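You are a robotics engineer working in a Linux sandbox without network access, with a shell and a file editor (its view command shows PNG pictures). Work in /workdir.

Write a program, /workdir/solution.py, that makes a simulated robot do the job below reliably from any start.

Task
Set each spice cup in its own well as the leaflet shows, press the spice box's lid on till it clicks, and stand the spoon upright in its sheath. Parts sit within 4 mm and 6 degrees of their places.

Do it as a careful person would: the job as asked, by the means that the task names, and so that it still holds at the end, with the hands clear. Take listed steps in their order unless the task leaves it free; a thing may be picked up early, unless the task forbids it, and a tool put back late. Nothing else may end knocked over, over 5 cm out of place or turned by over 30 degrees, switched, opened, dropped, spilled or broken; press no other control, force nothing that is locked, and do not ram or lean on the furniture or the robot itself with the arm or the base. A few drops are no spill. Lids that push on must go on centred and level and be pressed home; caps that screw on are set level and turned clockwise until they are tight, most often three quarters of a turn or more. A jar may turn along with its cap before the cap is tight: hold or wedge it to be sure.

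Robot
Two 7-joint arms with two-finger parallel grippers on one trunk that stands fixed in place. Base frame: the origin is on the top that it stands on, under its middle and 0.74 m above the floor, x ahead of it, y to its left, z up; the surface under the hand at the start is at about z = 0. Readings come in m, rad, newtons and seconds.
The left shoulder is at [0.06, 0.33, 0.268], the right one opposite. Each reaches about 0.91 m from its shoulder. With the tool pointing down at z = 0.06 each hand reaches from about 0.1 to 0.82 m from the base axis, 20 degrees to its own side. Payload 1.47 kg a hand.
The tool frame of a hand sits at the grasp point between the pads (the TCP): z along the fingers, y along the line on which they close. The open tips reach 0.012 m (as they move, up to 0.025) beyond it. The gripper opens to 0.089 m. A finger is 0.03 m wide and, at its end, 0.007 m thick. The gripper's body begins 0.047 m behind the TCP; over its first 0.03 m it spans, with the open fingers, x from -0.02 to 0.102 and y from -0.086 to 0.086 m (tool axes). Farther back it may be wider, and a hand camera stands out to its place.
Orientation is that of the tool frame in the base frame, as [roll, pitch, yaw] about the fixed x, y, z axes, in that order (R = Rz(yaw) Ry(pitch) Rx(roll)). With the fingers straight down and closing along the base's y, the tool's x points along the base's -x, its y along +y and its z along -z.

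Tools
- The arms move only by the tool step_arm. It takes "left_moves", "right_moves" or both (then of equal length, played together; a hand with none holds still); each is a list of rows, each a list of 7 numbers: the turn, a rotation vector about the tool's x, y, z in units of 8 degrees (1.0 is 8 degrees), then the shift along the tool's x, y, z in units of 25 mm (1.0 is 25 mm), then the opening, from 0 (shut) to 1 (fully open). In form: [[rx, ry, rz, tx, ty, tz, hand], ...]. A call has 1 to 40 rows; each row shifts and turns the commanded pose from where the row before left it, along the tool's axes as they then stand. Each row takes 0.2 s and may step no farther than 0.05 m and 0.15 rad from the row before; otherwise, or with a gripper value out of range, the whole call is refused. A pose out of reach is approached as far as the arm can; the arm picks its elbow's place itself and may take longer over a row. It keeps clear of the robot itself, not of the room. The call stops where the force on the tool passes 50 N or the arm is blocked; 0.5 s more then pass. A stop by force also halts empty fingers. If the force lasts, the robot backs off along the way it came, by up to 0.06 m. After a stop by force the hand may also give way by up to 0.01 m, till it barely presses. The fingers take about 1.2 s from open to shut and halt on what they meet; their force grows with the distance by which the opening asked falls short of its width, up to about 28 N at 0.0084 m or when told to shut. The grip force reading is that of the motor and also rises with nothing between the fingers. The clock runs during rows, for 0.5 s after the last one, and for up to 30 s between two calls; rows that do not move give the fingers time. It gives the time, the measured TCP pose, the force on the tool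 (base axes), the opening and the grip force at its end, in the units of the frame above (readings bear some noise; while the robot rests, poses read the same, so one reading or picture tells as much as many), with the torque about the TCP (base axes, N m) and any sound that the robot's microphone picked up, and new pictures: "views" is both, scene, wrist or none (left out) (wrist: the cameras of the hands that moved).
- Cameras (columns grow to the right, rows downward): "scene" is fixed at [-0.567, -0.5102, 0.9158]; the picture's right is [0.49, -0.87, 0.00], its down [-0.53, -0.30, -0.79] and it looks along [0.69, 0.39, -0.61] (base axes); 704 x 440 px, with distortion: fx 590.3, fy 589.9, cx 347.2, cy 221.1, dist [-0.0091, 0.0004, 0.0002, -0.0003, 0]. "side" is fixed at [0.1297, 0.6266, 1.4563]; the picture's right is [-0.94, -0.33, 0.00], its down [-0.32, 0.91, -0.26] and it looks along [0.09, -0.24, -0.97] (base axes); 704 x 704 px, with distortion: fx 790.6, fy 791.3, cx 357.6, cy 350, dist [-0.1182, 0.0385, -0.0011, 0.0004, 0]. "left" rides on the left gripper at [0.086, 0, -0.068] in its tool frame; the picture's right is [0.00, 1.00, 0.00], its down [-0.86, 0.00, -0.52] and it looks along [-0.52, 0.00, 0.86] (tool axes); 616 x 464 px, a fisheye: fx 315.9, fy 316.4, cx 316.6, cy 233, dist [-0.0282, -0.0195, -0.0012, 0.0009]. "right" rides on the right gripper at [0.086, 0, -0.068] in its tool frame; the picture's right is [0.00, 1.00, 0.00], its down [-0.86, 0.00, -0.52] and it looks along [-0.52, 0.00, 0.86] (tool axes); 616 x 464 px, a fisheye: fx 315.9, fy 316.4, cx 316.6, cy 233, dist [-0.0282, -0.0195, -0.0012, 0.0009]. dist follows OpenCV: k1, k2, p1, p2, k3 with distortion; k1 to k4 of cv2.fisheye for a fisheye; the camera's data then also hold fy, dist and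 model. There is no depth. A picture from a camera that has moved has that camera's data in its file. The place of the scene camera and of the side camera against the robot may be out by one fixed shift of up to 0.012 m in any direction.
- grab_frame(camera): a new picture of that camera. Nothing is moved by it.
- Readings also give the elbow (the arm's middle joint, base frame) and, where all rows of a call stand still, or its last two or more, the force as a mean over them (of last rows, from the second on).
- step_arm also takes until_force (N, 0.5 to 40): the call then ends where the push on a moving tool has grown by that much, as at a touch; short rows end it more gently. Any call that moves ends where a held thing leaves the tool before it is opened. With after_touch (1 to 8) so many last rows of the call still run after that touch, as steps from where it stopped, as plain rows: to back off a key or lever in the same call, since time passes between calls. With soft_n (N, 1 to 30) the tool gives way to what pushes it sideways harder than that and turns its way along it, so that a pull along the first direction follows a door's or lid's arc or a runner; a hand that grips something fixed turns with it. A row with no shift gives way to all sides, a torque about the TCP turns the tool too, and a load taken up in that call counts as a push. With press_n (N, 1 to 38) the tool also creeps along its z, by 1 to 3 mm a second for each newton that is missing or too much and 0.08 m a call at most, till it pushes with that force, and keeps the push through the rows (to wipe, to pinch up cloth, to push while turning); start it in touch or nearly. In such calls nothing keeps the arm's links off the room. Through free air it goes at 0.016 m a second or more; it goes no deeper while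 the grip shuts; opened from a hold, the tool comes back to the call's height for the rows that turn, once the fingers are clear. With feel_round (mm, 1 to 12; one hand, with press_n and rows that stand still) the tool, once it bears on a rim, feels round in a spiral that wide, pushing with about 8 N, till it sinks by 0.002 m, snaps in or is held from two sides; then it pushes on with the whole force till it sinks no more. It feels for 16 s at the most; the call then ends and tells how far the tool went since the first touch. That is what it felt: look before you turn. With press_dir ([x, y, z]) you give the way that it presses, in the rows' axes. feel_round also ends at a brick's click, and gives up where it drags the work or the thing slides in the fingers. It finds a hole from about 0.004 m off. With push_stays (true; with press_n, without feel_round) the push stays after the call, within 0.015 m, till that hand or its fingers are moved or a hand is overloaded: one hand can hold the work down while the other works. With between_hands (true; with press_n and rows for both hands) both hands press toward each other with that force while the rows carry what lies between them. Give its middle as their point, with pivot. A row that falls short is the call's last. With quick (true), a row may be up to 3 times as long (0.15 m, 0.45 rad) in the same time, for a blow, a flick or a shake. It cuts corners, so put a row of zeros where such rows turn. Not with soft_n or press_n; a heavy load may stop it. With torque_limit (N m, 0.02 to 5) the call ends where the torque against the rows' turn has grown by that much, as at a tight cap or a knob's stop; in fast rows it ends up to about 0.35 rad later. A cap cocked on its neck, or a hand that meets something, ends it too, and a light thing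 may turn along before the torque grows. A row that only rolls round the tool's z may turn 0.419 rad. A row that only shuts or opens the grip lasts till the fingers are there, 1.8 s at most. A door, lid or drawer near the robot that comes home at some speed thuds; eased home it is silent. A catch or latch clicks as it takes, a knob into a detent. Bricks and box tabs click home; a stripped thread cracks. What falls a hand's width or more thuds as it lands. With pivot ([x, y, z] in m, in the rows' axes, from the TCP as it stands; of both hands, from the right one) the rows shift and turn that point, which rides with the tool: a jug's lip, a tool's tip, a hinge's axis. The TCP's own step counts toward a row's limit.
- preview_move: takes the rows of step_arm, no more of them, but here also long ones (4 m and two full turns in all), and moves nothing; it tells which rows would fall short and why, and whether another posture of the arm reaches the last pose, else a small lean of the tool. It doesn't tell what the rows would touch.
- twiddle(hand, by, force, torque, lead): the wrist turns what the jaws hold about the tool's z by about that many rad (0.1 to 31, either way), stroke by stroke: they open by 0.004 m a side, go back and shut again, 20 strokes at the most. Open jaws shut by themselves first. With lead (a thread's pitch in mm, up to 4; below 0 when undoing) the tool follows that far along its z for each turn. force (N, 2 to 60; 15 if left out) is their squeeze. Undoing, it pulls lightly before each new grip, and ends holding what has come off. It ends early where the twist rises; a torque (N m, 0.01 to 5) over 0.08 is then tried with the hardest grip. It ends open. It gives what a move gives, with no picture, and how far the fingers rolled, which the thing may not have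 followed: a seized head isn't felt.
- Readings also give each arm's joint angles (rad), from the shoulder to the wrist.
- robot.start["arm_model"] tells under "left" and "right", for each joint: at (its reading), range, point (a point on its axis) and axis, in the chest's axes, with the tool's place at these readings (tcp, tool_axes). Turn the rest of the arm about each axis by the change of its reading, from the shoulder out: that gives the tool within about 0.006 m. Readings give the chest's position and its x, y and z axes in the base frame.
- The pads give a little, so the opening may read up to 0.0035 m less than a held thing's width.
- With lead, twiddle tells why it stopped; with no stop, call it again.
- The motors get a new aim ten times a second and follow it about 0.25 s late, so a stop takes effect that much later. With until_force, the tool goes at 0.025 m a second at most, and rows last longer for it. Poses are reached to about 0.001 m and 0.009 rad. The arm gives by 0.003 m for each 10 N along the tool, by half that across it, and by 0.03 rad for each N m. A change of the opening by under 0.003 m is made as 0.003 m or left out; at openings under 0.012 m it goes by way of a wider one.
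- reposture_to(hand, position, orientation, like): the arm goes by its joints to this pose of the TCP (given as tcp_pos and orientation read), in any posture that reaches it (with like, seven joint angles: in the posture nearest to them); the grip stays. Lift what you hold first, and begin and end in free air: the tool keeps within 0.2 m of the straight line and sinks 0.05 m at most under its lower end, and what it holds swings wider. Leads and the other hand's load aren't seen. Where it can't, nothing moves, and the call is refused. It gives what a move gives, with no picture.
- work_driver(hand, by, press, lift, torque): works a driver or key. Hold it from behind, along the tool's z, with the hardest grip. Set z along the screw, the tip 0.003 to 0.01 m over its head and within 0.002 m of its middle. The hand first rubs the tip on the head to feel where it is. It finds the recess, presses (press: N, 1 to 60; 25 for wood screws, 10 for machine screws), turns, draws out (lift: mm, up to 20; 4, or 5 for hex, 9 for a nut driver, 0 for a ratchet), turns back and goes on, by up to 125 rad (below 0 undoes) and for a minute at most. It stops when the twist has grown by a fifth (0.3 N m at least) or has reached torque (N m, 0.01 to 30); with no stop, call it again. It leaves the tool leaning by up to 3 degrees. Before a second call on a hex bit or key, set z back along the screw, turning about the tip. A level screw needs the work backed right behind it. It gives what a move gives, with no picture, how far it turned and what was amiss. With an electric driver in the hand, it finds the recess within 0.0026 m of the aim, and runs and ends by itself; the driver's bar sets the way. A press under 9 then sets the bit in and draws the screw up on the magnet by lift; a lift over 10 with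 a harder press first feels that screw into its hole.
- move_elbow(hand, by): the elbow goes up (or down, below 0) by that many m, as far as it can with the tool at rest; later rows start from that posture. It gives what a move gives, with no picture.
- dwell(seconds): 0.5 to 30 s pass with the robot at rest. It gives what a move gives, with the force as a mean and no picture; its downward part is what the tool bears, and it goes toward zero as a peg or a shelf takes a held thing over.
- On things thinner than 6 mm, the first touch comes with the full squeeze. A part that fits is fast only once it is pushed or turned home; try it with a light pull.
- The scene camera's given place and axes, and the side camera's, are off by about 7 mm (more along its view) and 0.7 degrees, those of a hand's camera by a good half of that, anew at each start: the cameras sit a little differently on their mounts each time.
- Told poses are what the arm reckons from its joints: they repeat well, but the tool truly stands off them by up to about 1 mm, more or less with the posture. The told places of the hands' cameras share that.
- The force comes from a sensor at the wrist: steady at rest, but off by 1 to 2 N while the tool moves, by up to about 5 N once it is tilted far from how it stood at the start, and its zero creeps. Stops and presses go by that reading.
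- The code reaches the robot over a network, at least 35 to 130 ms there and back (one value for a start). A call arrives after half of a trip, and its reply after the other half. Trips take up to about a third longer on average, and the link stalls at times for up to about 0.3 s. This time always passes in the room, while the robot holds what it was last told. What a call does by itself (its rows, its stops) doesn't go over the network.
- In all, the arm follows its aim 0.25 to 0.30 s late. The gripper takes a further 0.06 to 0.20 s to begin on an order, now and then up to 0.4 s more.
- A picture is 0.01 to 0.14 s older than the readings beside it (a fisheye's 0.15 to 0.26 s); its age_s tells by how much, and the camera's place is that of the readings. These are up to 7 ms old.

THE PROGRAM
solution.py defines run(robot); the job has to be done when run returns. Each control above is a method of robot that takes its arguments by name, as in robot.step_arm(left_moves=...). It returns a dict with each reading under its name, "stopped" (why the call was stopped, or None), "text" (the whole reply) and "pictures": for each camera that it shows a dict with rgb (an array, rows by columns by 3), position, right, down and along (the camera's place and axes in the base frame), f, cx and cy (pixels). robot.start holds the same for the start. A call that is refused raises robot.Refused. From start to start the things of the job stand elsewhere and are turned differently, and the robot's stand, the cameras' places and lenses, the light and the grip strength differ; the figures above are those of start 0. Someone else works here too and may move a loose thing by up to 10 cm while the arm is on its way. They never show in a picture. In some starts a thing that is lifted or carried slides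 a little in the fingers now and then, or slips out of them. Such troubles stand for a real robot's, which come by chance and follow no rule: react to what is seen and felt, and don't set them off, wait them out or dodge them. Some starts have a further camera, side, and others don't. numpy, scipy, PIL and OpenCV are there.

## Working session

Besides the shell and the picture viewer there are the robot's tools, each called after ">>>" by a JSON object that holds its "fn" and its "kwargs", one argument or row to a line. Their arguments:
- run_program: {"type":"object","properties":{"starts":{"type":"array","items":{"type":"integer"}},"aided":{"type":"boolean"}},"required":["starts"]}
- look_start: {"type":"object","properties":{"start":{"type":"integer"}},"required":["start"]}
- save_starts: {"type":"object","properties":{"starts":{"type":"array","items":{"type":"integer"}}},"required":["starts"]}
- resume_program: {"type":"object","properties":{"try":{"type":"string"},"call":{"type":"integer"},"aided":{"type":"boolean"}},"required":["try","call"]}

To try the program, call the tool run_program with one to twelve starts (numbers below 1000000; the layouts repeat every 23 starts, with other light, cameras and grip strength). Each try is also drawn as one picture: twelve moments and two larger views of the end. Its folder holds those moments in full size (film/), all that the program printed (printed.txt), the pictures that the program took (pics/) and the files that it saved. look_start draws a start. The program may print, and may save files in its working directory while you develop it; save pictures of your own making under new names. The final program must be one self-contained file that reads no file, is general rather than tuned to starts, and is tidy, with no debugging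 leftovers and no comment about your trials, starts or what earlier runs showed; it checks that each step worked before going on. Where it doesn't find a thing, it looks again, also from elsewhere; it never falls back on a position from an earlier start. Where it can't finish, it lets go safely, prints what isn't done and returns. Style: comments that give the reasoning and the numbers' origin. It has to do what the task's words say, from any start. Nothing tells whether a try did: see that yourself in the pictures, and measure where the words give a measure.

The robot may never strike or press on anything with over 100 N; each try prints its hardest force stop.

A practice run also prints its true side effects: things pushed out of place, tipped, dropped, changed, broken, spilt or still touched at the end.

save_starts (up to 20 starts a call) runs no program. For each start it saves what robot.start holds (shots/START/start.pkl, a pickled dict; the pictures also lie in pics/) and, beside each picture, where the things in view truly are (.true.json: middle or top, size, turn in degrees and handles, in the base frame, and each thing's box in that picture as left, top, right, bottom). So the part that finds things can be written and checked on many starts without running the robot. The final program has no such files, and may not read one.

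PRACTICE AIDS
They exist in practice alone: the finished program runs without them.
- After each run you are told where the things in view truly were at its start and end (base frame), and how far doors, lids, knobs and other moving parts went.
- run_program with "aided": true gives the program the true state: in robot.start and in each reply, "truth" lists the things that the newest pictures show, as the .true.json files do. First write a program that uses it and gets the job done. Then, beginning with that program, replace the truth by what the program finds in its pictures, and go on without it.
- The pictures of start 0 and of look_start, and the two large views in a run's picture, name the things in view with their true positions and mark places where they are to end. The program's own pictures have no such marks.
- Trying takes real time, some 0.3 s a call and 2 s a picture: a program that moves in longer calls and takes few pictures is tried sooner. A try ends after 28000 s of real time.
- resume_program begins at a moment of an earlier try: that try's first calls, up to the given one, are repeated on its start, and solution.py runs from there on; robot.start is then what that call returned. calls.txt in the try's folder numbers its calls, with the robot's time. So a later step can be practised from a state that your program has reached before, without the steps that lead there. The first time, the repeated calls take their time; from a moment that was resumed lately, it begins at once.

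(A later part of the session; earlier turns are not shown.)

```bash
cd /workdir; wc -l src/*.py; cat build.sh; ls runs | tail -8
```

```text
  149 src/a_head.py
  239 src/b_view.py
  232 src/c_find.py
  289 src/d_arm.py
  242 src/e_table.py
  563 src/f_job.py
 1714 total
#!/bin/bash
cd /workdir
python - "$@" <<'P'
import glob,sys
parts=[open(f).read().strip('\n') for f in sorted(glob.glob('src/[a-z]_*.py'))]
if 'dev' in sys.argv:
    d=open('tmp/dev.py').read().strip('\n')
    if len(sys.argv)>2:
        import pickle,base64
        S=pickle.load(open(f'runs/{sys.argv[2]}/snaps.pkl','rb')); print(list(S))
        d=d.replace('_STATE = None','_STATE = '+repr(base64.b64encode(S[int(sys.argv[3])])))
    import os
    if os.environ.get('DROP'): d=d.replace('_DROP = None','_DROP = lambda r: '+os.environ['DROP'])
    parts.append(d)
else:
    parts=['\n'.join(l for l in p.split('\n') if not l.endswith('# DEV')) for p in parts]
open('solution.py','w').write('\n\n\n'.join(parts)+'\n')
P
python -c "import ast;ast.parse(open('/workdir/solution.py').read())"; wc -l solution.py
022_start7
023_start5
024_start3
025_start3
026_start10
026_start6
026_start8
026_start9
```

```bash
cd /workdir; cat src/a_head.py src/b_view.py
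```

```text
"""Fill the spice box as its leaflet shows, press its lid on and stand the spoon in its sheath.

The hand cameras find everything. Their mounts are first calibrated on the box, and each part is
then measured again just before it is taken, while it is held and after it is let go, by fitting
its known shape to the picture. Lengths are in m and angles in rad, in the base frame. A part's
place is six numbers: the middle of its foot, its turn, and its tilt as a rotation vector's x and y.
"""
from collections import namedtuple
from contextlib import suppress
from copy import copy
from functools import partial
from itertools import product

import cv2
import numpy as np
from scipy import ndimage
from scipy.optimize import least_squares, linear_sum_assignment, minimize
from scipy.spatial.transform import Rotation

DEG = np.pi / 180
UPRIGHT_ENOUGH = 4 * DEG  # of the 6 degrees allowed; the rest is for the error of the measure

# The leaflet's steps in their order. Well 0 is the one next to the sheath and the others follow
# anticlockwise, as in its picture "from above"; None is the middle well.
WELLS = {"salt": None, "chilli": 1, "turmeric": 0, "mustard seed": 3, "cardamom": 2,
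         "cumin": 5, "coriander": 4}

# Colours as log(red/green), log(blue/green) and log brightness, each less that of the table top
# in the same picture, which cancels the camera's exposure and colour cast.
SPICE_TINTS = {"salt": (0.24, 0.12, 0.78), "chilli": (1.2, 0.02, -0.12),
               "turmeric": (0.55, -1.0, 0.41), "mustard seed": (0.33, 0.11, -0.58),
               "cardamom": (0.03, -0.49, 0.19), "cumin": (0.52, -0.19, -0.15),
               "coriander": (0.35, -0.19, 0.5)}
WOOD_TINT = (0.55, -0.26)
GREY_TINT = np.array([0.22, 0.13])

# Sizes of the parts, measured in calibrated pictures and by touch.
CUP_R, CUP_H, CUP_RIM = 0.026, 0.042, (0.0253, 0.0263)  # the rim's crest and its outer edge
CUP_FOOT_R, SPICE_R = 0.0225, 0.024
WELL_PITCH, WELL_R, WELL_TOP = 0.064, 0.0279, 0.022
BOX_R, BOX_SHOULDER, RIM_R, RIM_TOP = 0.103, 0.0265, 0.0976, 0.0305
SHEATH_OUT, SHEATH_R, SHEATH_HOLE_R, SHEATH_TOP = 0.121, 0.011, 0.0081, 0.0405
FLOOR = 0.004  # of the wells, the sheath and the hole in the spoon's stand
LID_R, LID_RING, LID_H, KNOB_R, KNOB_TOP = 0.105, (0.0877, 0.1026), 0.0317, 0.014, 0.054
LID_REST, LID_HOME = 0.0235, 0.022  # its foot's height, loose on the box and after the click
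STAND_HALF, STAND_H = 0.0217, 0.028
HANDLE_R, HANDLE_L, SPOON_L = 0.0045, 0.0775, 0.101
BOWL_HALF_W, BOWL_HALF_L, BOWL_FACE, BOWL_DEPTH = 0.0093, 0.012, -0.002, 0.0055

# The hand. The fingers swing on a linkage, so their tips pass the TCP by more as they close.
FULL_OPENING = 0.089
TIP_BY_WIDTH = ([0.0, 0.022, 0.053, 0.067, 0.089], [0.0245, 0.025, 0.0226, 0.0196, 0.0125])
FINGER_HALF, TIP_THICK = 0.015, 0.007
TIP_LENGTH, FINGER_THICK = 0.009, 0.0125  # behind its thin tip a finger steps out to this


class Setback(Exception):
    """A step went amiss in a way that a new try may mend."""


class Unseen(Setback):
    """A held part cannot be made out in the picture."""


class Slip(Setback):
    def __init__(self, name, place):
        super().__init__(f"the {name} slipped out of the fingers")
        self.name, self.place = name, place


def unit(angle):
    return np.stack([np.cos(angle), np.sin(angle)], -1)


def wrap(angle):
    return (angle + np.pi) % (2 * np.pi) - np.pi


def distance(a, b):
    """Distance on the table's plane."""
    return np.linalg.norm(np.asarray(a)[..., :2] - np.asarray(b)[..., :2], axis=-1)


def tip_reach(width):
    return float(np.interp(width, *TIP_BY_WIDTH))


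def upright(centre, height=0.0, turn=0.0):
    return np.array([*centre[:2], height, turn, 0.0, 0.0])


def raised(place, by):
    return place + [0, 0, by, 0, 0, 0]


def tilted(foot, axis, turn=0.0):
    """The place of a part whose own z points along the axis."""
    hinge = unit(np.arctan2(axis[0], -axis[1]))
    return np.array([*foot, turn, *(hinge * np.arctan2(np.hypot(*axis[:2]), axis[2]))])


def frame(place):
    """The origin and the axes of a part at that place."""
    tilt, turn = Rotation.from_rotvec([[*place[4:6], 0], [0, 0, place[3]]]).as_matrix()
    return place[:3], tilt @ turn


def tilt_of(place):
    return np.hypot(*place[4:6])


def tilts_for(place, yaw):
    """How far a part is tilted toward yaw (-90 to 270 degrees), and how far to the right of it."""
    axis = frame(place)[1][:, 2]
    return (np.pi / 2 - np.arctan2(axis[2], axis[:2] @ unit(yaw)),
            np.arcsin(np.clip(axis[:2] @ unit(yaw - np.pi / 2), -1, 1)))


def put(points, origin, axes):
    return origin + points @ axes.T


def well_centre(box, well):
    """The box's turn is the direction of its sheath."""
    return box[:2] + (0 if well is None else WELL_PITCH * unit(box[3] + well * 60 * DEG))


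def sheath_centre(box):
    return box[:2] + SHEATH_OUT * unit(box[3])


def ring(radius, height, centre=(0.0, 0.0), count=None):
    """Points round a level circle, anticlockwise from above."""
    count = count or int(np.clip(radius * 1800, 32, 120))
    spokes = radius * unit(np.arange(count) * 2 * np.pi / count)
    return np.c_[spokes + centre[:2], np.full(count, height)]


def disc(radius, height, centre=(0.0, 0.0)):
    return np.vstack([ring(radius * part, height, centre, 12) for part in (0.35, 0.7, 1.0)])


def cylinder(radius, bottom, top, centre=(0.0, 0.0)):
    return np.vstack([ring(radius, height, centre, 16) for height in (bottom, top)])


def block(xs, ys, zs):
    """Points throughout a block, as the grid of the given coordinates."""
    return np.stack(np.meshgrid(xs, ys, zs), -1).reshape(-1, 3)

# ------------------------------------------------------------------------------------ pictures

class View:
    """One picture of a hand camera, with what is needed to measure in it.

    The camera's pose comes from that of the TCP and from mount, its place and rotation vector in
    the tool's axes. mount is the hand's own array, so a calibration also improves older pictures.
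    """

    def __init__(self, picture, mount, tcp, axes, width):
        self.picture, self.mount, self.tcp, self.axes = picture, mount, tcp, axes
        self.focal, self.centre = (picture["f"], picture["fy"]), (picture["cx"], picture["cy"])
        rgb = np.asarray(picture["rgb"], np.float32)
        self.layers = {"grey": rgb.mean(2), "white": rgb.min(2)}
        self.clear = self._mask_hand(width)
        light = np.log(self.layers["grey"] + 4)  # the 4 keeps noise in black from counting
        self.layers["grain"] = (cv2.GaussianBlur(light, (0, 0), 1)
                                - cv2.GaussianBlur(light, (0, 0), 3))

        soft = cv2.GaussianBlur(rgb, (0, 0), 1.0) + 4
        tint = np.log(np.dstack([soft[..., 0] / soft[..., 1], soft[..., 2] / soft[..., 1],
                                 soft.mean(2)]))
        green = (self.clear & (tint[..., 0] < -0.1) & (tint[..., 1] > -0.4)
                 & (tint[..., 0] + tint[..., 1] < -0.24))
        self.tint = tint - np.median(tint[green if green.sum() > 500 else self.clear], 0)
        # Glare takes the table's colour part of the way to grey, but never off that line.
        greyness = self.tint[..., :2] @ GREY_TINT / (GREY_TINT @ GREY_TINT)
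        aside = np.linalg.norm(self.tint[..., :2] - greyness[..., None] * GREY_TINT, axis=2)
        self.layers["table"] = (np.clip((0.8 - greyness) / 0.25, 0, 1)
                                * np.clip((0.2 - aside) / 0.08, 0, 1)).astype(np.float32)
        self.layers["thing"] = 1 - 2 * self.layers["table"]
        # From -1 to 1, with 0 halfway between the warmth (red over blue) of table and wood.
        warmth = (self.tint[..., 0] - self.tint[..., 1]) / (WOOD_TINT[0] - WOOD_TINT[1])
        self.layers["wood"] = np.clip(4 * warmth - 2, -1, 1)

    @property
    def eye(self):
        return put(self.mount[:3], self.tcp, self.axes)

    def _bend(self, angle):
        """OpenCV's fisheye model, whose polynomial would fold back beyond the lens's field."""
        return angle * np.polyval([*self.picture["dist"][3::-1], 1], np.minimum(angle, 1.3) ** 2)

    def project(self, points, mount=None):
        """Pixels (column, row) of points."""
        mount = self.mount if mount is None else mount
        seen = (points - self.tcp) @ self.axes - mount[:3]
        seen = seen @ Rotation.from_rotvec(mount[3:]).as_matrix()
        off = np.maximum(np.hypot(seen[..., 0], seen[..., 1]), 1e-9)
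        scale = self._bend(np.arctan2(off, seen[..., 2])) / off
        return seen[..., :2] * scale[..., None] * self.focal + self.centre

    def rays(self, pixels):
        """The directions in which pixels look."""
        flat = (pixels - self.centre) / self.focal
        off, angles = np.maximum(np.linalg.norm(flat, axis=1), 1e-9), np.linspace(0, 1.3, 200)
        angle = np.interp(off, self._bend(angles), angles)
        seen = np.c_[flat * (np.sin(angle) / off)[:, None], np.cos(angle)]
        return Rotation.from_rotvec(self.mount[3:]).apply(seen) @ self.axes.T

    def unmasked(self):
        """The same picture for measuring a held part, which may come right up to the fingers."""
        view = copy(self)
        view.clear = np.ones_like(self.clear)
        return view

    def masked(self, bodies, clear=None):
        """The clear pixels, less those covered by convex bodies (each given by points)."""
        mask = (self.clear if clear is None else clear).astype(np.uint8)
        for body in bodies:
            cv2.fillConvexPoly(mask, cv2.convexHull(self.project(body).astype(np.int32)), 0)
        return mask > 0

    def _mask_hand(self, width):
        """Pixels that show neither the hand nor the black corners outside the lens's circle."""
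        rows, columns = np.indices(self.layers["grey"].shape)
        right, down = (columns - self.centre[0]) / self.focal[0], (rows - self.centre[1]) / self.focal[1]
        inside = (np.hypot(right, down) < 0.96) & (down < 0.56)  # the hand's body fills the rest
        tip, bodies = tip_reach(width), []
        for side in (1, -1):
            # Fingertip, finger and linkage as (outer thickness, front, back), 3 mm oversize.
            for out, front, back in ((0.010, 0.003, -0.021), (0.017, -0.018, -0.05),
                                     (0.05, -0.04, -0.07)):
                part = block([-0.018, 0.018], side * (width / 2 + np.array([-0.002, out])),
                             [tip + front, tip + back])
                bodies.append(put(part, self.tcp, self.axes))
        return self.masked(bodies, inside)

    def values(self, layer, pixels, order=1):
        return ndimage.map_coordinates(layer, [pixels[..., 1], pixels[..., 0]], order=order, cval=0)

    def tint_at(self, points):
        """The median colour at those of the points that are in view; None if most are not."""
        pixels = self.project(points)
        shown = self.values(self.clear, pixels, 0)
        if shown.mean() < 0.5:
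            return None
        columns, rows = pixels[shown].round().astype(int).T
        return np.median(self.tint[rows, columns], 0)


# An edge is a closed loop of points, the layer to look in and what the layer does there going
# outward: "rise", "fall", "step" (either of them) or "ridge" (a thin bright line).
Edge = namedtuple("Edge", "points layer kind")
Fit = namedtuple("Fit", "x quality shown")


def match_edge(view, edge, pixels, clear, reach):
    """Search across a projected edge, by up to reach pixels, for where the picture has it.

    Returns for each point the outward direction, the pixel found, whether the point is in view
    and whether an edge was there.
    """
    along = np.roll(pixels, -1, 0) - np.roll(pixels, 1, 0)
    along /= np.linalg.norm(along, axis=1, keepdims=True) + 1e-9
    outward = np.c_[-along[:, 1], along[:, 0]]
    steps = np.arange(-reach - 3, reach + 3.01, 0.25)
    lines = pixels[:, None] + steps[:, None] * outward[:, None]
    profile = np.mean([view.values(view.layers[edge.layer], lines + s * along[:, None])
                       for s in (-1, 0, 1)], 0)
    if edge.kind == "ridge":
        answer = -16 * ndimage.gaussian_filter1d(profile, 4, axis=1, order=2)
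    else:
        slope = 4 * ndimage.gaussian_filter1d(profile, 3, axis=1, order=1)
        answer = {"rise": slope, "fall": -slope, "step": abs(slope)}[edge.kind]
    peaks = (answer >= np.roll(answer, 1, 1)) & (answer >= np.roll(answer, -1, 1))
    nearness = np.exp(-0.5 * (steps / reach) ** 2) * (abs(steps) <= reach)
    rated = answer * peaks * nearness
    best, index = rated.argmax(1), np.arange(len(pixels))
    shown = view.values(clear, pixels, 0) & view.values(clear, lines[index, best], 0)
    # Noise alone gives up to about 1.5 grey levels a pixel.
    return outward, lines[index, best], shown, shown & (rated[index, best] > 1.5)


def fit_edges(views, edges, start, slack, place=frame, hidden=(), reaches=(8, 4, 2.5)):
    """Adjust the numbers x till a part's edges, put at place(x), lie on those in the pictures.

    slack says how far each number may well be from its start, 0 to keep it. Six more numbers, if
    there are any, are the camera's mount. What lies behind the hidden bodies is left out. The
    quality is the share of the points in view that end within a pixel of an edge.
    """
    start, slack = np.array(start, float), np.array(slack, float)
    scale = np.diag(slack)[slack > 0]
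    masks = [view.masked(hidden) for view in views]
    points = np.vstack([edge.points for edge in edges])
    ends = np.cumsum([len(edge.points) for edge in edges])[:-1]

    def drawn(y):
        x = start + y @ scale
        placed = put(points, *place(x))
        return [view.project(placed, x[6:] if len(x) > 6 else None) for view in views]

    def misses(y, matches):
        return np.concatenate([((pixels - found) * outward).sum(1)[hit]
                               for pixels, (outward, found, _, hit) in zip(drawn(y), matches)])

    def terms(y, matches, noise):
        miss = misses(y, matches) / noise  # Cauchy's loss lets stray edges count for little
        return np.r_[np.sign(miss) * np.sqrt(np.log1p(miss ** 2)), y]

    y = np.zeros(len(scale))
    for reach in reaches:
        matches = []
        for view, mask, pixels in zip(views, masks, drawn(y)):
            found = [match_edge(view, edge, loop, mask, reach)
                     for edge, loop in zip(edges, np.split(pixels, ends))]
            matches.append([np.concatenate(column) for column in zip(*found)])
        y = least_squares(terms, y, args=(matches, max(0.4, reach / 6)),
                          xtol=1e-4, ftol=1e-4, max_nfev=25).x
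    shown = np.concatenate([match[2] for match in matches])
    quality = (abs(misses(y, matches)) < 1).sum() / max(shown.sum(), 1)
    return Fit(start + y @ scale, quality, shown.mean())


def fit_cover(views, bodies, starts, slack, place=frame, hidden=(), layer="wood"):
    """As fit_edges, but moves convex bodies to cover where the layer is above zero and little else.

    It goes on from the best of the starts. The quality is the share of such pixels in what the
    bodies cover, less their share in the fringe round it.
    """
    scale = np.diag(slack)[np.array(slack) > 0]
    scores = [view.layers[layer] * view.masked(hidden) for view in views]

    def covers(x):
        placed = place(x)
        for view, score in zip(views, scores):
            cover = np.zeros(score.shape, np.uint8)
            for body in bodies:
                corners = (16 * view.project(put(body, *placed))).astype(np.int32)
                cv2.fillConvexPoly(cover, cv2.convexHull(corners), 1, shift=4)
            yield score, cover

    def gain(x):
        return sum(cv2.mean(score, cover)[0] * cv2.countNonZero(cover)
                   for score, cover in covers(x))

    start, y = max(starts, key=gain), np.zeros(len(scale))
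    for size in (1.0, 0.25):
        simplex = np.vstack([y, y + size * np.eye(len(y))])
        # Going as far as the slack costs as much as ten pixels.
        y = minimize(lambda y: 10 * y @ y - gain(start + y @ scale), y, method="Nelder-Mead",
                     options={"initial_simplex": simplex, "xatol": 0.01, "fatol": 1}).x
    inside, outside = [], []
    for score, cover in covers(start + y @ scale):
        inside.extend(score[cover > 0])
        outside.extend(score[cv2.dilate(cover, np.ones((9, 9))) > cv2.dilate(cover, None)])
    shares = [np.sum(np.greater(each, 0)) / max(np.count_nonzero(each), 1)
              for each in (inside, outside)]
    return Fit(start + y @ scale, shares[0] - shares[1],
               np.count_nonzero(inside) / max(len(inside), 1))


def round_patches(view, height, inner, outer, cell):
    """Places, best first, where a band of radii (inner) is no table but a wider band (outer) is.

    The picture is laid flat on the plane at that height first, so that circles there are round.
    """
    eye = view.eye
    span = 1.6 * (eye[2] - height)  # out to 58 degrees off the vertical; flatter views smear
    ticks = np.arange(-span, span, cell)
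    grid = np.stack(np.meshgrid(eye[0] + ticks, eye[1] + ticks, indexing="ij"), -1)
    pixels = view.project(np.dstack([grid, np.full(grid.shape[:2], height)]))
    shown = view.values(view.clear, pixels, 0).astype(np.float32)
    table = view.values(view.layers["table"], pixels) * shown
    size = int(outer[1] / cell)
    radius = cell * np.hypot(*np.mgrid[-size:size + 1, -size:size + 1])

    def share(band):
        kernel = ((radius >= band[0]) & (radius <= band[1])).astype(np.float32)
        part, whole = (cv2.filter2D(layer, -1, kernel / kernel.sum(), borderType=0)
                       for layer in (table, shown))
        return part / np.maximum(whole, 1e-3), whole

    (within, seen), (around, _) = share(inner), share(outer)
    score = (around - within) * (seen > 0.55) * (distance(grid, eye) < span)
    score = cv2.GaussianBlur(score, (0, 0), 1.5)  # so that a flat peak has one highest cell
    peaks = (score == ndimage.maximum_filter(score, 2 * size)) & (score > 0.25)
    return grid[peaks][np.argsort(-score[peaks])]
```

```bash
cd /workdir; cat src/c_find.py
```

```text
# --------------------------------------------------------------------------- finding the parts

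# A cup's rim is a bright line, but round the white salt only its outer edge shows.
CUP_RIMS = [Edge(ring(CUP_RIM[0], CUP_H), "white", "ridge"),
            Edge(ring(CUP_RIM[1], CUP_H), "white", "fall"),
            Edge(ring(CUP_RIM[1], CUP_H), "grey", "step")]
LID_EDGES = [Edge(ring(radius, LID_H), "white", kind)
             for radius, kind in zip(LID_RING, ("rise", "fall"))]
BOX_OUTLINE = Edge(ring(BOX_R - 0.001, BOX_SHOULDER), "white", "fall")
SHEATH_EDGE = Edge(ring(SHEATH_HOLE_R, SHEATH_TOP, (SHEATH_OUT, 0.0)), "grey", "rise")
CLOSED_BOX_EDGES = [SHEATH_EDGE, *(edge._replace(points=edge.points + [0, 0, LID_HOME])
                                   for edge in LID_EDGES)]
STAND_BODY = block(*[[-STAND_HALF, STAND_HALF]] * 2, [0.0, STAND_H])
# The handle with its rounded ends, and the bowl as half an ellipsoid with its back toward y.
SPOON_BODIES = [np.vstack([cylinder(HANDLE_R, 0.0025, HANDLE_L - 0.0025),
                           cylinder(HANDLE_R - 0.002, 0.0, HANDLE_L)]),
                np.vstack([ring(np.cos(rise), np.sin(rise), count=16) for rise in (0, 0.5, 1, 1.4)])
                [:, [0, 2, 1]] * [BOWL_HALF_W, BOWL_DEPTH, BOWL_HALF_L]
                + [0.0, BOWL_FACE, SPOON_L - BOWL_HALF_L]]

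SLIDES = [0.01, 0.01, 0, 0, 0, 0]  # the slack of a round thing that stands on the table
SLIDES_AND_TURNS = [0.01, 0.01, 0, 0.1, 0, 0]
TUMBLES = [0.01, 0.01, 0.01, 0, 0.2, 0.2]  # that of a round thing that has fallen


def best_fit(fits, quality, shown=0.5):
    good = [fit for fit in fits if fit.quality > quality and fit.shown > shown]
    return max(good, key=lambda fit: fit.quality * fit.shown, default=None)


def fit_cup(views, start, slack, place=frame, hidden=(), rims=CUP_RIMS):
    return max((fit_edges(views, [rim], start, slack, place, hidden, (6, 3, 2.5)) for rim in rims),
               key=lambda fit: fit.quality)


def fit_lid(views, start, slack, place=frame, hidden=()):
    return fit_edges(views, LID_EDGES, start, slack, place, hidden)


def fit_spoon(views, start, slack, place=frame, hidden=()):
    return fit_cover(views, SPOON_BODIES, [start], slack, place, hidden)


def fit_box(views, box, filled=(), hidden=(), slack=SLIDES_AND_TURNS, calibrate=False):
    """Fit the box by its rim, its sheath and its empty wells; to calibrate, the mount too."""
    edges = [Edge(ring(WELL_R, WELL_TOP, well_centre(np.zeros(6), well)), "grey", "step")
             for well in WELLS.values() if well not in filled]
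    edges += [Edge(ring(RIM_R, RIM_TOP), "white", "ridge"), SHEATH_EDGE]
    hidden = [*hidden, *(cylinder(CUP_R + 0.003, WELL_TOP, FLOOR + CUP_H, well_centre(box, well))
                         for well in filled)]
    if not calibrate:
        return fit_edges(views, edges, box, slack, hidden=hidden)
    # A hand's camera sits about 4 mm and 0.4 degrees off its told place.
    return fit_edges(views, edges, [*box, *views[0].mount], slack + [0.004] * 3 + [0.4 * DEG] * 3,
                     hidden=hidden, reaches=(12, 8, 4, 2.5))


def sheath_turns(view, foot):
    """The directions from the box's foot in which the picture may show the black sheath."""
    turns = np.arange(0, 360, 2) * DEG
    tints = [view.tint_at(disc(0.8 * SHEATH_R, foot[2] + 0.9 * SHEATH_TOP, spot))
             for spot in foot[:2] + SHEATH_OUT * unit(turns)]
    light = np.array([np.nan if tint is None else tint[2] for tint in tints])
    # The sheath has under two thirds of the brightness of the table 12 degrees to each side.
    dark = np.nan_to_num(np.minimum(np.roll(light, 6), np.roll(light, -6)) - light)
    return turns[(dark == ndimage.maximum_filter(dark, 21, mode="wrap")) & (dark > 0.4)]


def spot_box(view, filled=(), hidden=()):
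    """Search the picture for a disc of the box's size with the sheath at its side."""
    fits = []
    for centre in round_patches(view, RIM_TOP, (0.05, 0.095), (0.108, 0.125), 0.004)[:3]:
        # Its height is left free to take up the error of a camera that is not calibrated yet.
        foot = fit_edges([view], [BOX_OUTLINE], upright(centre), [0.01] * 3 + [0] * 3,
                         hidden=hidden, reaches=(20, 10, 5)).x
        for turn in sheath_turns(view, foot):
            fit = fit_box([view], upright(foot, turn=turn), filled, hidden, calibrate=True)
            if abs(fit.x[3] - turn) < 8 * DEG:
                fits.append(fit._replace(x=fit.x[:6]))
    return best_fit(fits, 0.68, 0.3 if filled else 0.5)


def spot_closed_box(view, hidden=()):
    lid = spot_lid(view, LID_HOME)
    turns = sheath_turns(view, upright(lid.x)) if lid else []
    return best_fit([fit_edges([view], CLOSED_BOX_EDGES, upright(lid.x, turn=turn),
                               SLIDES_AND_TURNS, hidden=hidden) for turn in turns], 0.65)


def spice_gap(tint, name):
    """How far a colour is from that of a spice.

    Brightness counts less, as it changes with shade, and so does the last of a vivid colour's
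    weakest channel, which is mostly noise and glare.
    """
    tint, usual = (np.clip(each, -0.8, 0.9) for each in (tint, SPICE_TINTS[name]))
    return np.linalg.norm((tint - usual) * [1, 1, 0.4], axis=-1)


def spice_tint(view, cup):
    return view.tint_at(put(disc(0.6 * CUP_R, CUP_H - 0.002), *frame(cup)))


def spot_cups(view):
    """The cups that stand on the table, each as its place and the colour of its spice."""
    cups = []
    for centre in round_patches(view, CUP_H, (0, 0.022), (0.03, 0.04), 0.002):
        tint = spice_tint(view, upright(centre))
        if tint is not None and min(spice_gap(tint, name) for name in WELLS) < 0.4:
            fit = fit_cup([view], upright(centre), SLIDES, rims=CUP_RIMS[:2])
            tint = spice_tint(view, fit.x)
            # Other round things match a rim along three quarters of it at the most.
            if fit.quality > 0.8 and fit.shown > 0.6 and tint is not None:
                cups.append((fit.x, tint))
    return cups


def spot_lid(view, height=0.0):
    centres = round_patches(view, height + LID_H, LID_RING, (0.108, 0.125), 0.004)[:3]
    # The box, which is as big, matches half of these edges at the most.
    return best_fit([fit_lid([view], upright(centre, height), SLIDES) for centre in centres], 0.65)


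def fit_stand(views, stand):
    """Fit the stand with the spoon in it, whose bowl may face any of its four sides."""
    bodies = [STAND_BODY, *(body + [0, 0, FLOOR] for body in SPOON_BODIES)]
    stand = fit_cover(views, bodies, [stand], [0.005, 0.005, 0, 0.4, 0, 0]).x
    fits = [fit_cover(views, bodies, [upright(stand, turn=stand[3] + quarter * np.pi / 2)],
                     [0.001, 0.001, 0, 0.03, 0, 0]) for quarter in range(4)]
    return max(fits, key=lambda fit: fit.quality)


def spot_stand(view, cups):
    """Brown spices are of the wood's colour, so the places of the cups are passed over."""
    fits = []
    for centre in round_patches(view, STAND_H, (0, 0.02), (0.035, 0.045), 0.002):
        tint = view.tint_at(disc(0.7 * STAND_HALF, STAND_H, centre))
        if (tint is not None and np.linalg.norm(tint[:2] - WOOD_TINT) < 0.25
                and all(distance(cup, centre) > 0.035 for cup in cups)):
            fits.append(fit_stand([view], upright(centre)))
    return best_fit(fits, 0.9)


def guess_fallen_cups(view, name, hidden):
    """Places for a cup whose mouth is one of the patches of the spice's colour.

    A disc's outline tells its distance and its slant, but not to which side it slants.
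    """
    spice = ndimage.binary_opening((spice_gap(view.tint, name) < 0.3) & view.masked(hidden))
    labels, _ = ndimage.label(spice)
    for label in np.flatnonzero(np.bincount(labels[spice]) > 100):
        rays = view.rays(np.argwhere(labels == label)[:, ::-1])
        sight = rays.sum(0) / np.linalg.norm(rays.sum(0))
        spread, ways = np.linalg.eigh(np.cov(rays.T))
        mouth = view.eye + sight * SPICE_R / (2 * np.sqrt(spread[2]))
        slant = np.arccos(np.sqrt(spread[1] / spread[2]))
        if 0 < mouth[2] < 0.12 and slant < 75 * DEG:
            for side in (1, -1):
                axis = side * np.sin(slant) * ways[:, 1] - np.cos(slant) * sight
                yield tilted(mouth - CUP_H * axis, axis)


def fit_mouths(views, name, near, hidden):
    """Fits of a cup at any tilt whose mouth is lit."""
    for place in (each for view in views for each in guess_fallen_cups(view, name, hidden)):
        foot, axes = frame(place)
        sights = np.array([view.eye for view in views]) - foot - CUP_H * axes[:, 2]
        facing = sights @ axes[:, 2] / np.linalg.norm(sights, axis=1) > np.cos(75 * DEG)
        seeing = [view for view, faces in zip(views, facing) if faces]
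        if distance(place, near) < 0.12 and seeing:
            fit = fit_cup(seeing, place, TUMBLES, hidden=hidden)
            tints = [tint for view in seeing if (tint := spice_tint(view, fit.x)) is not None]
            lowest = put(cylinder(CUP_R, 0, CUP_H), *frame(fit.x))[:, 2].min()
            if tints and spice_gap(np.median(tints, 0), name) < 0.4 and -0.01 < lowest < 0.06:
                yield fit


def fit_overturned(views, near, hidden):
    """Fits of a cup on its side, where shade takes the colour from its spice, or upside down.

    Its steel mirrors the table, and stands out only on top, where it mirrors the ceiling.
    """
    fit_outline = partial(fit_cover, views, hidden=hidden, layer="thing")
    fit = fit_outline([ring(CUP_FOOT_R, CUP_H)], [upright(near)], SLIDES)
    yield fit._replace(x=tilted([*fit.x[:2], CUP_H], [0, 0, -1]))

    arc = CUP_R * unit(np.linspace(40, 140, 7) * DEG) + [0, CUP_R]
    top_and_mouth = [np.array([[end * CUP_H / 2, *point] for end in (1, -1) for point in arc]),
                     ring(CUP_R, CUP_H / 2, (0, CUP_R))[:, [2, 0, 1]]]
    for turn in np.arange(0, 360, 60) * DEG:
        fit = fit_outline(top_and_mouth, [upright(near, turn=turn)], [0.01, 0.01, 0, 0.4, 0, 0])
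        axis = np.append(unit(fit.x[3]), 0)
        yield fit._replace(x=tilted(np.append(fit.x[:2], CUP_R) - CUP_H / 2 * axis, axis))


def spot_fallen_cup(views, name, near, lookalikes, known):
    """The wrong kinds of fall may match by up to 0.7, but less well than the right one."""
    fits = [*fit_mouths(views, name, near, lookalikes), *fit_overturned(views, near, known)]
    print("fallen cup", [(round(f.quality, 2), round(f.shown, 2), round(tilt_of(f.x) / DEG)) for f in fits])  # DEV
    return max((fit for fit in fits if fit.quality > 0.62 and fit.shown > 0.4),
               key=lambda fit: fit.quality, default=None)


def spot_fallen_lid(views, near):
    """A lid comes down about where it was let go, but one side may stay up on the box."""
    axes = [(0, 0, 1), *((*(0.22 * unit(side * 60 * DEG)), 1) for side in range(6))]
    fits = [fit_edges(views, LID_EDGES, tilted([*near[:2], 0.02], axis), TUMBLES,
                      reaches=(30, 20, 10, 5, 2.5)) for axis in axes]
    print("fallen lid", [(round(f.quality, 2), round(f.shown, 2), round(tilt_of(f.x) / DEG)) for f in fits])  # DEV
    return best_fit(fits, 0.6, 0.3)


def spot_fallen_spoon(views, near, hidden):
    """Keep the cells of space that are wood from all sides, and fit the spoon along their length."""
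    ticks, heights = np.arange(-0.12, 0.12, 0.003), np.arange(0.002, 0.115, 0.003)
    cells = np.stack(np.meshgrid(near[0] + ticks, near[1] + ticks, heights), -1)
    wood = np.array([view.values(view.layers["wood"] * view.masked(hidden), view.project(cells), 0)
                     for view in views])
    solid = (wood.min(0) >= 0) & ((wood > 0).sum(0) >= 3)
    labels, _ = ndimage.label(solid, np.ones((3, 3, 3)))
    fits = []
    for label in np.flatnonzero(np.bincount(labels[solid], minlength=1) > 40):
        lump = cells[labels == label]
        middle, length = lump.mean(0), np.linalg.eigh(np.cov(lump.T))[1][:, 2]
        # The bowl is never down in a hole, so the foot is reckoned from its end.
        starts = [tilted(middle + (((lump - middle) @ axis).max() - SPOON_L) * axis, axis, turn)
                  for axis in (length, -length) for turn in np.arange(0, 360, 30) * DEG]
        fits.append(fit_cover(views, SPOON_BODIES, starts, [0.003] * 3 + [0.3, 0.05, 0.05],
                             hidden=hidden))
    print("fallen spoon", [(round(f.quality, 2), round(f.shown, 2), round(tilt_of(f.x) / DEG)) for f in fits])  # DEV
    return best_fit(fits, 0.65, 0.3)
```

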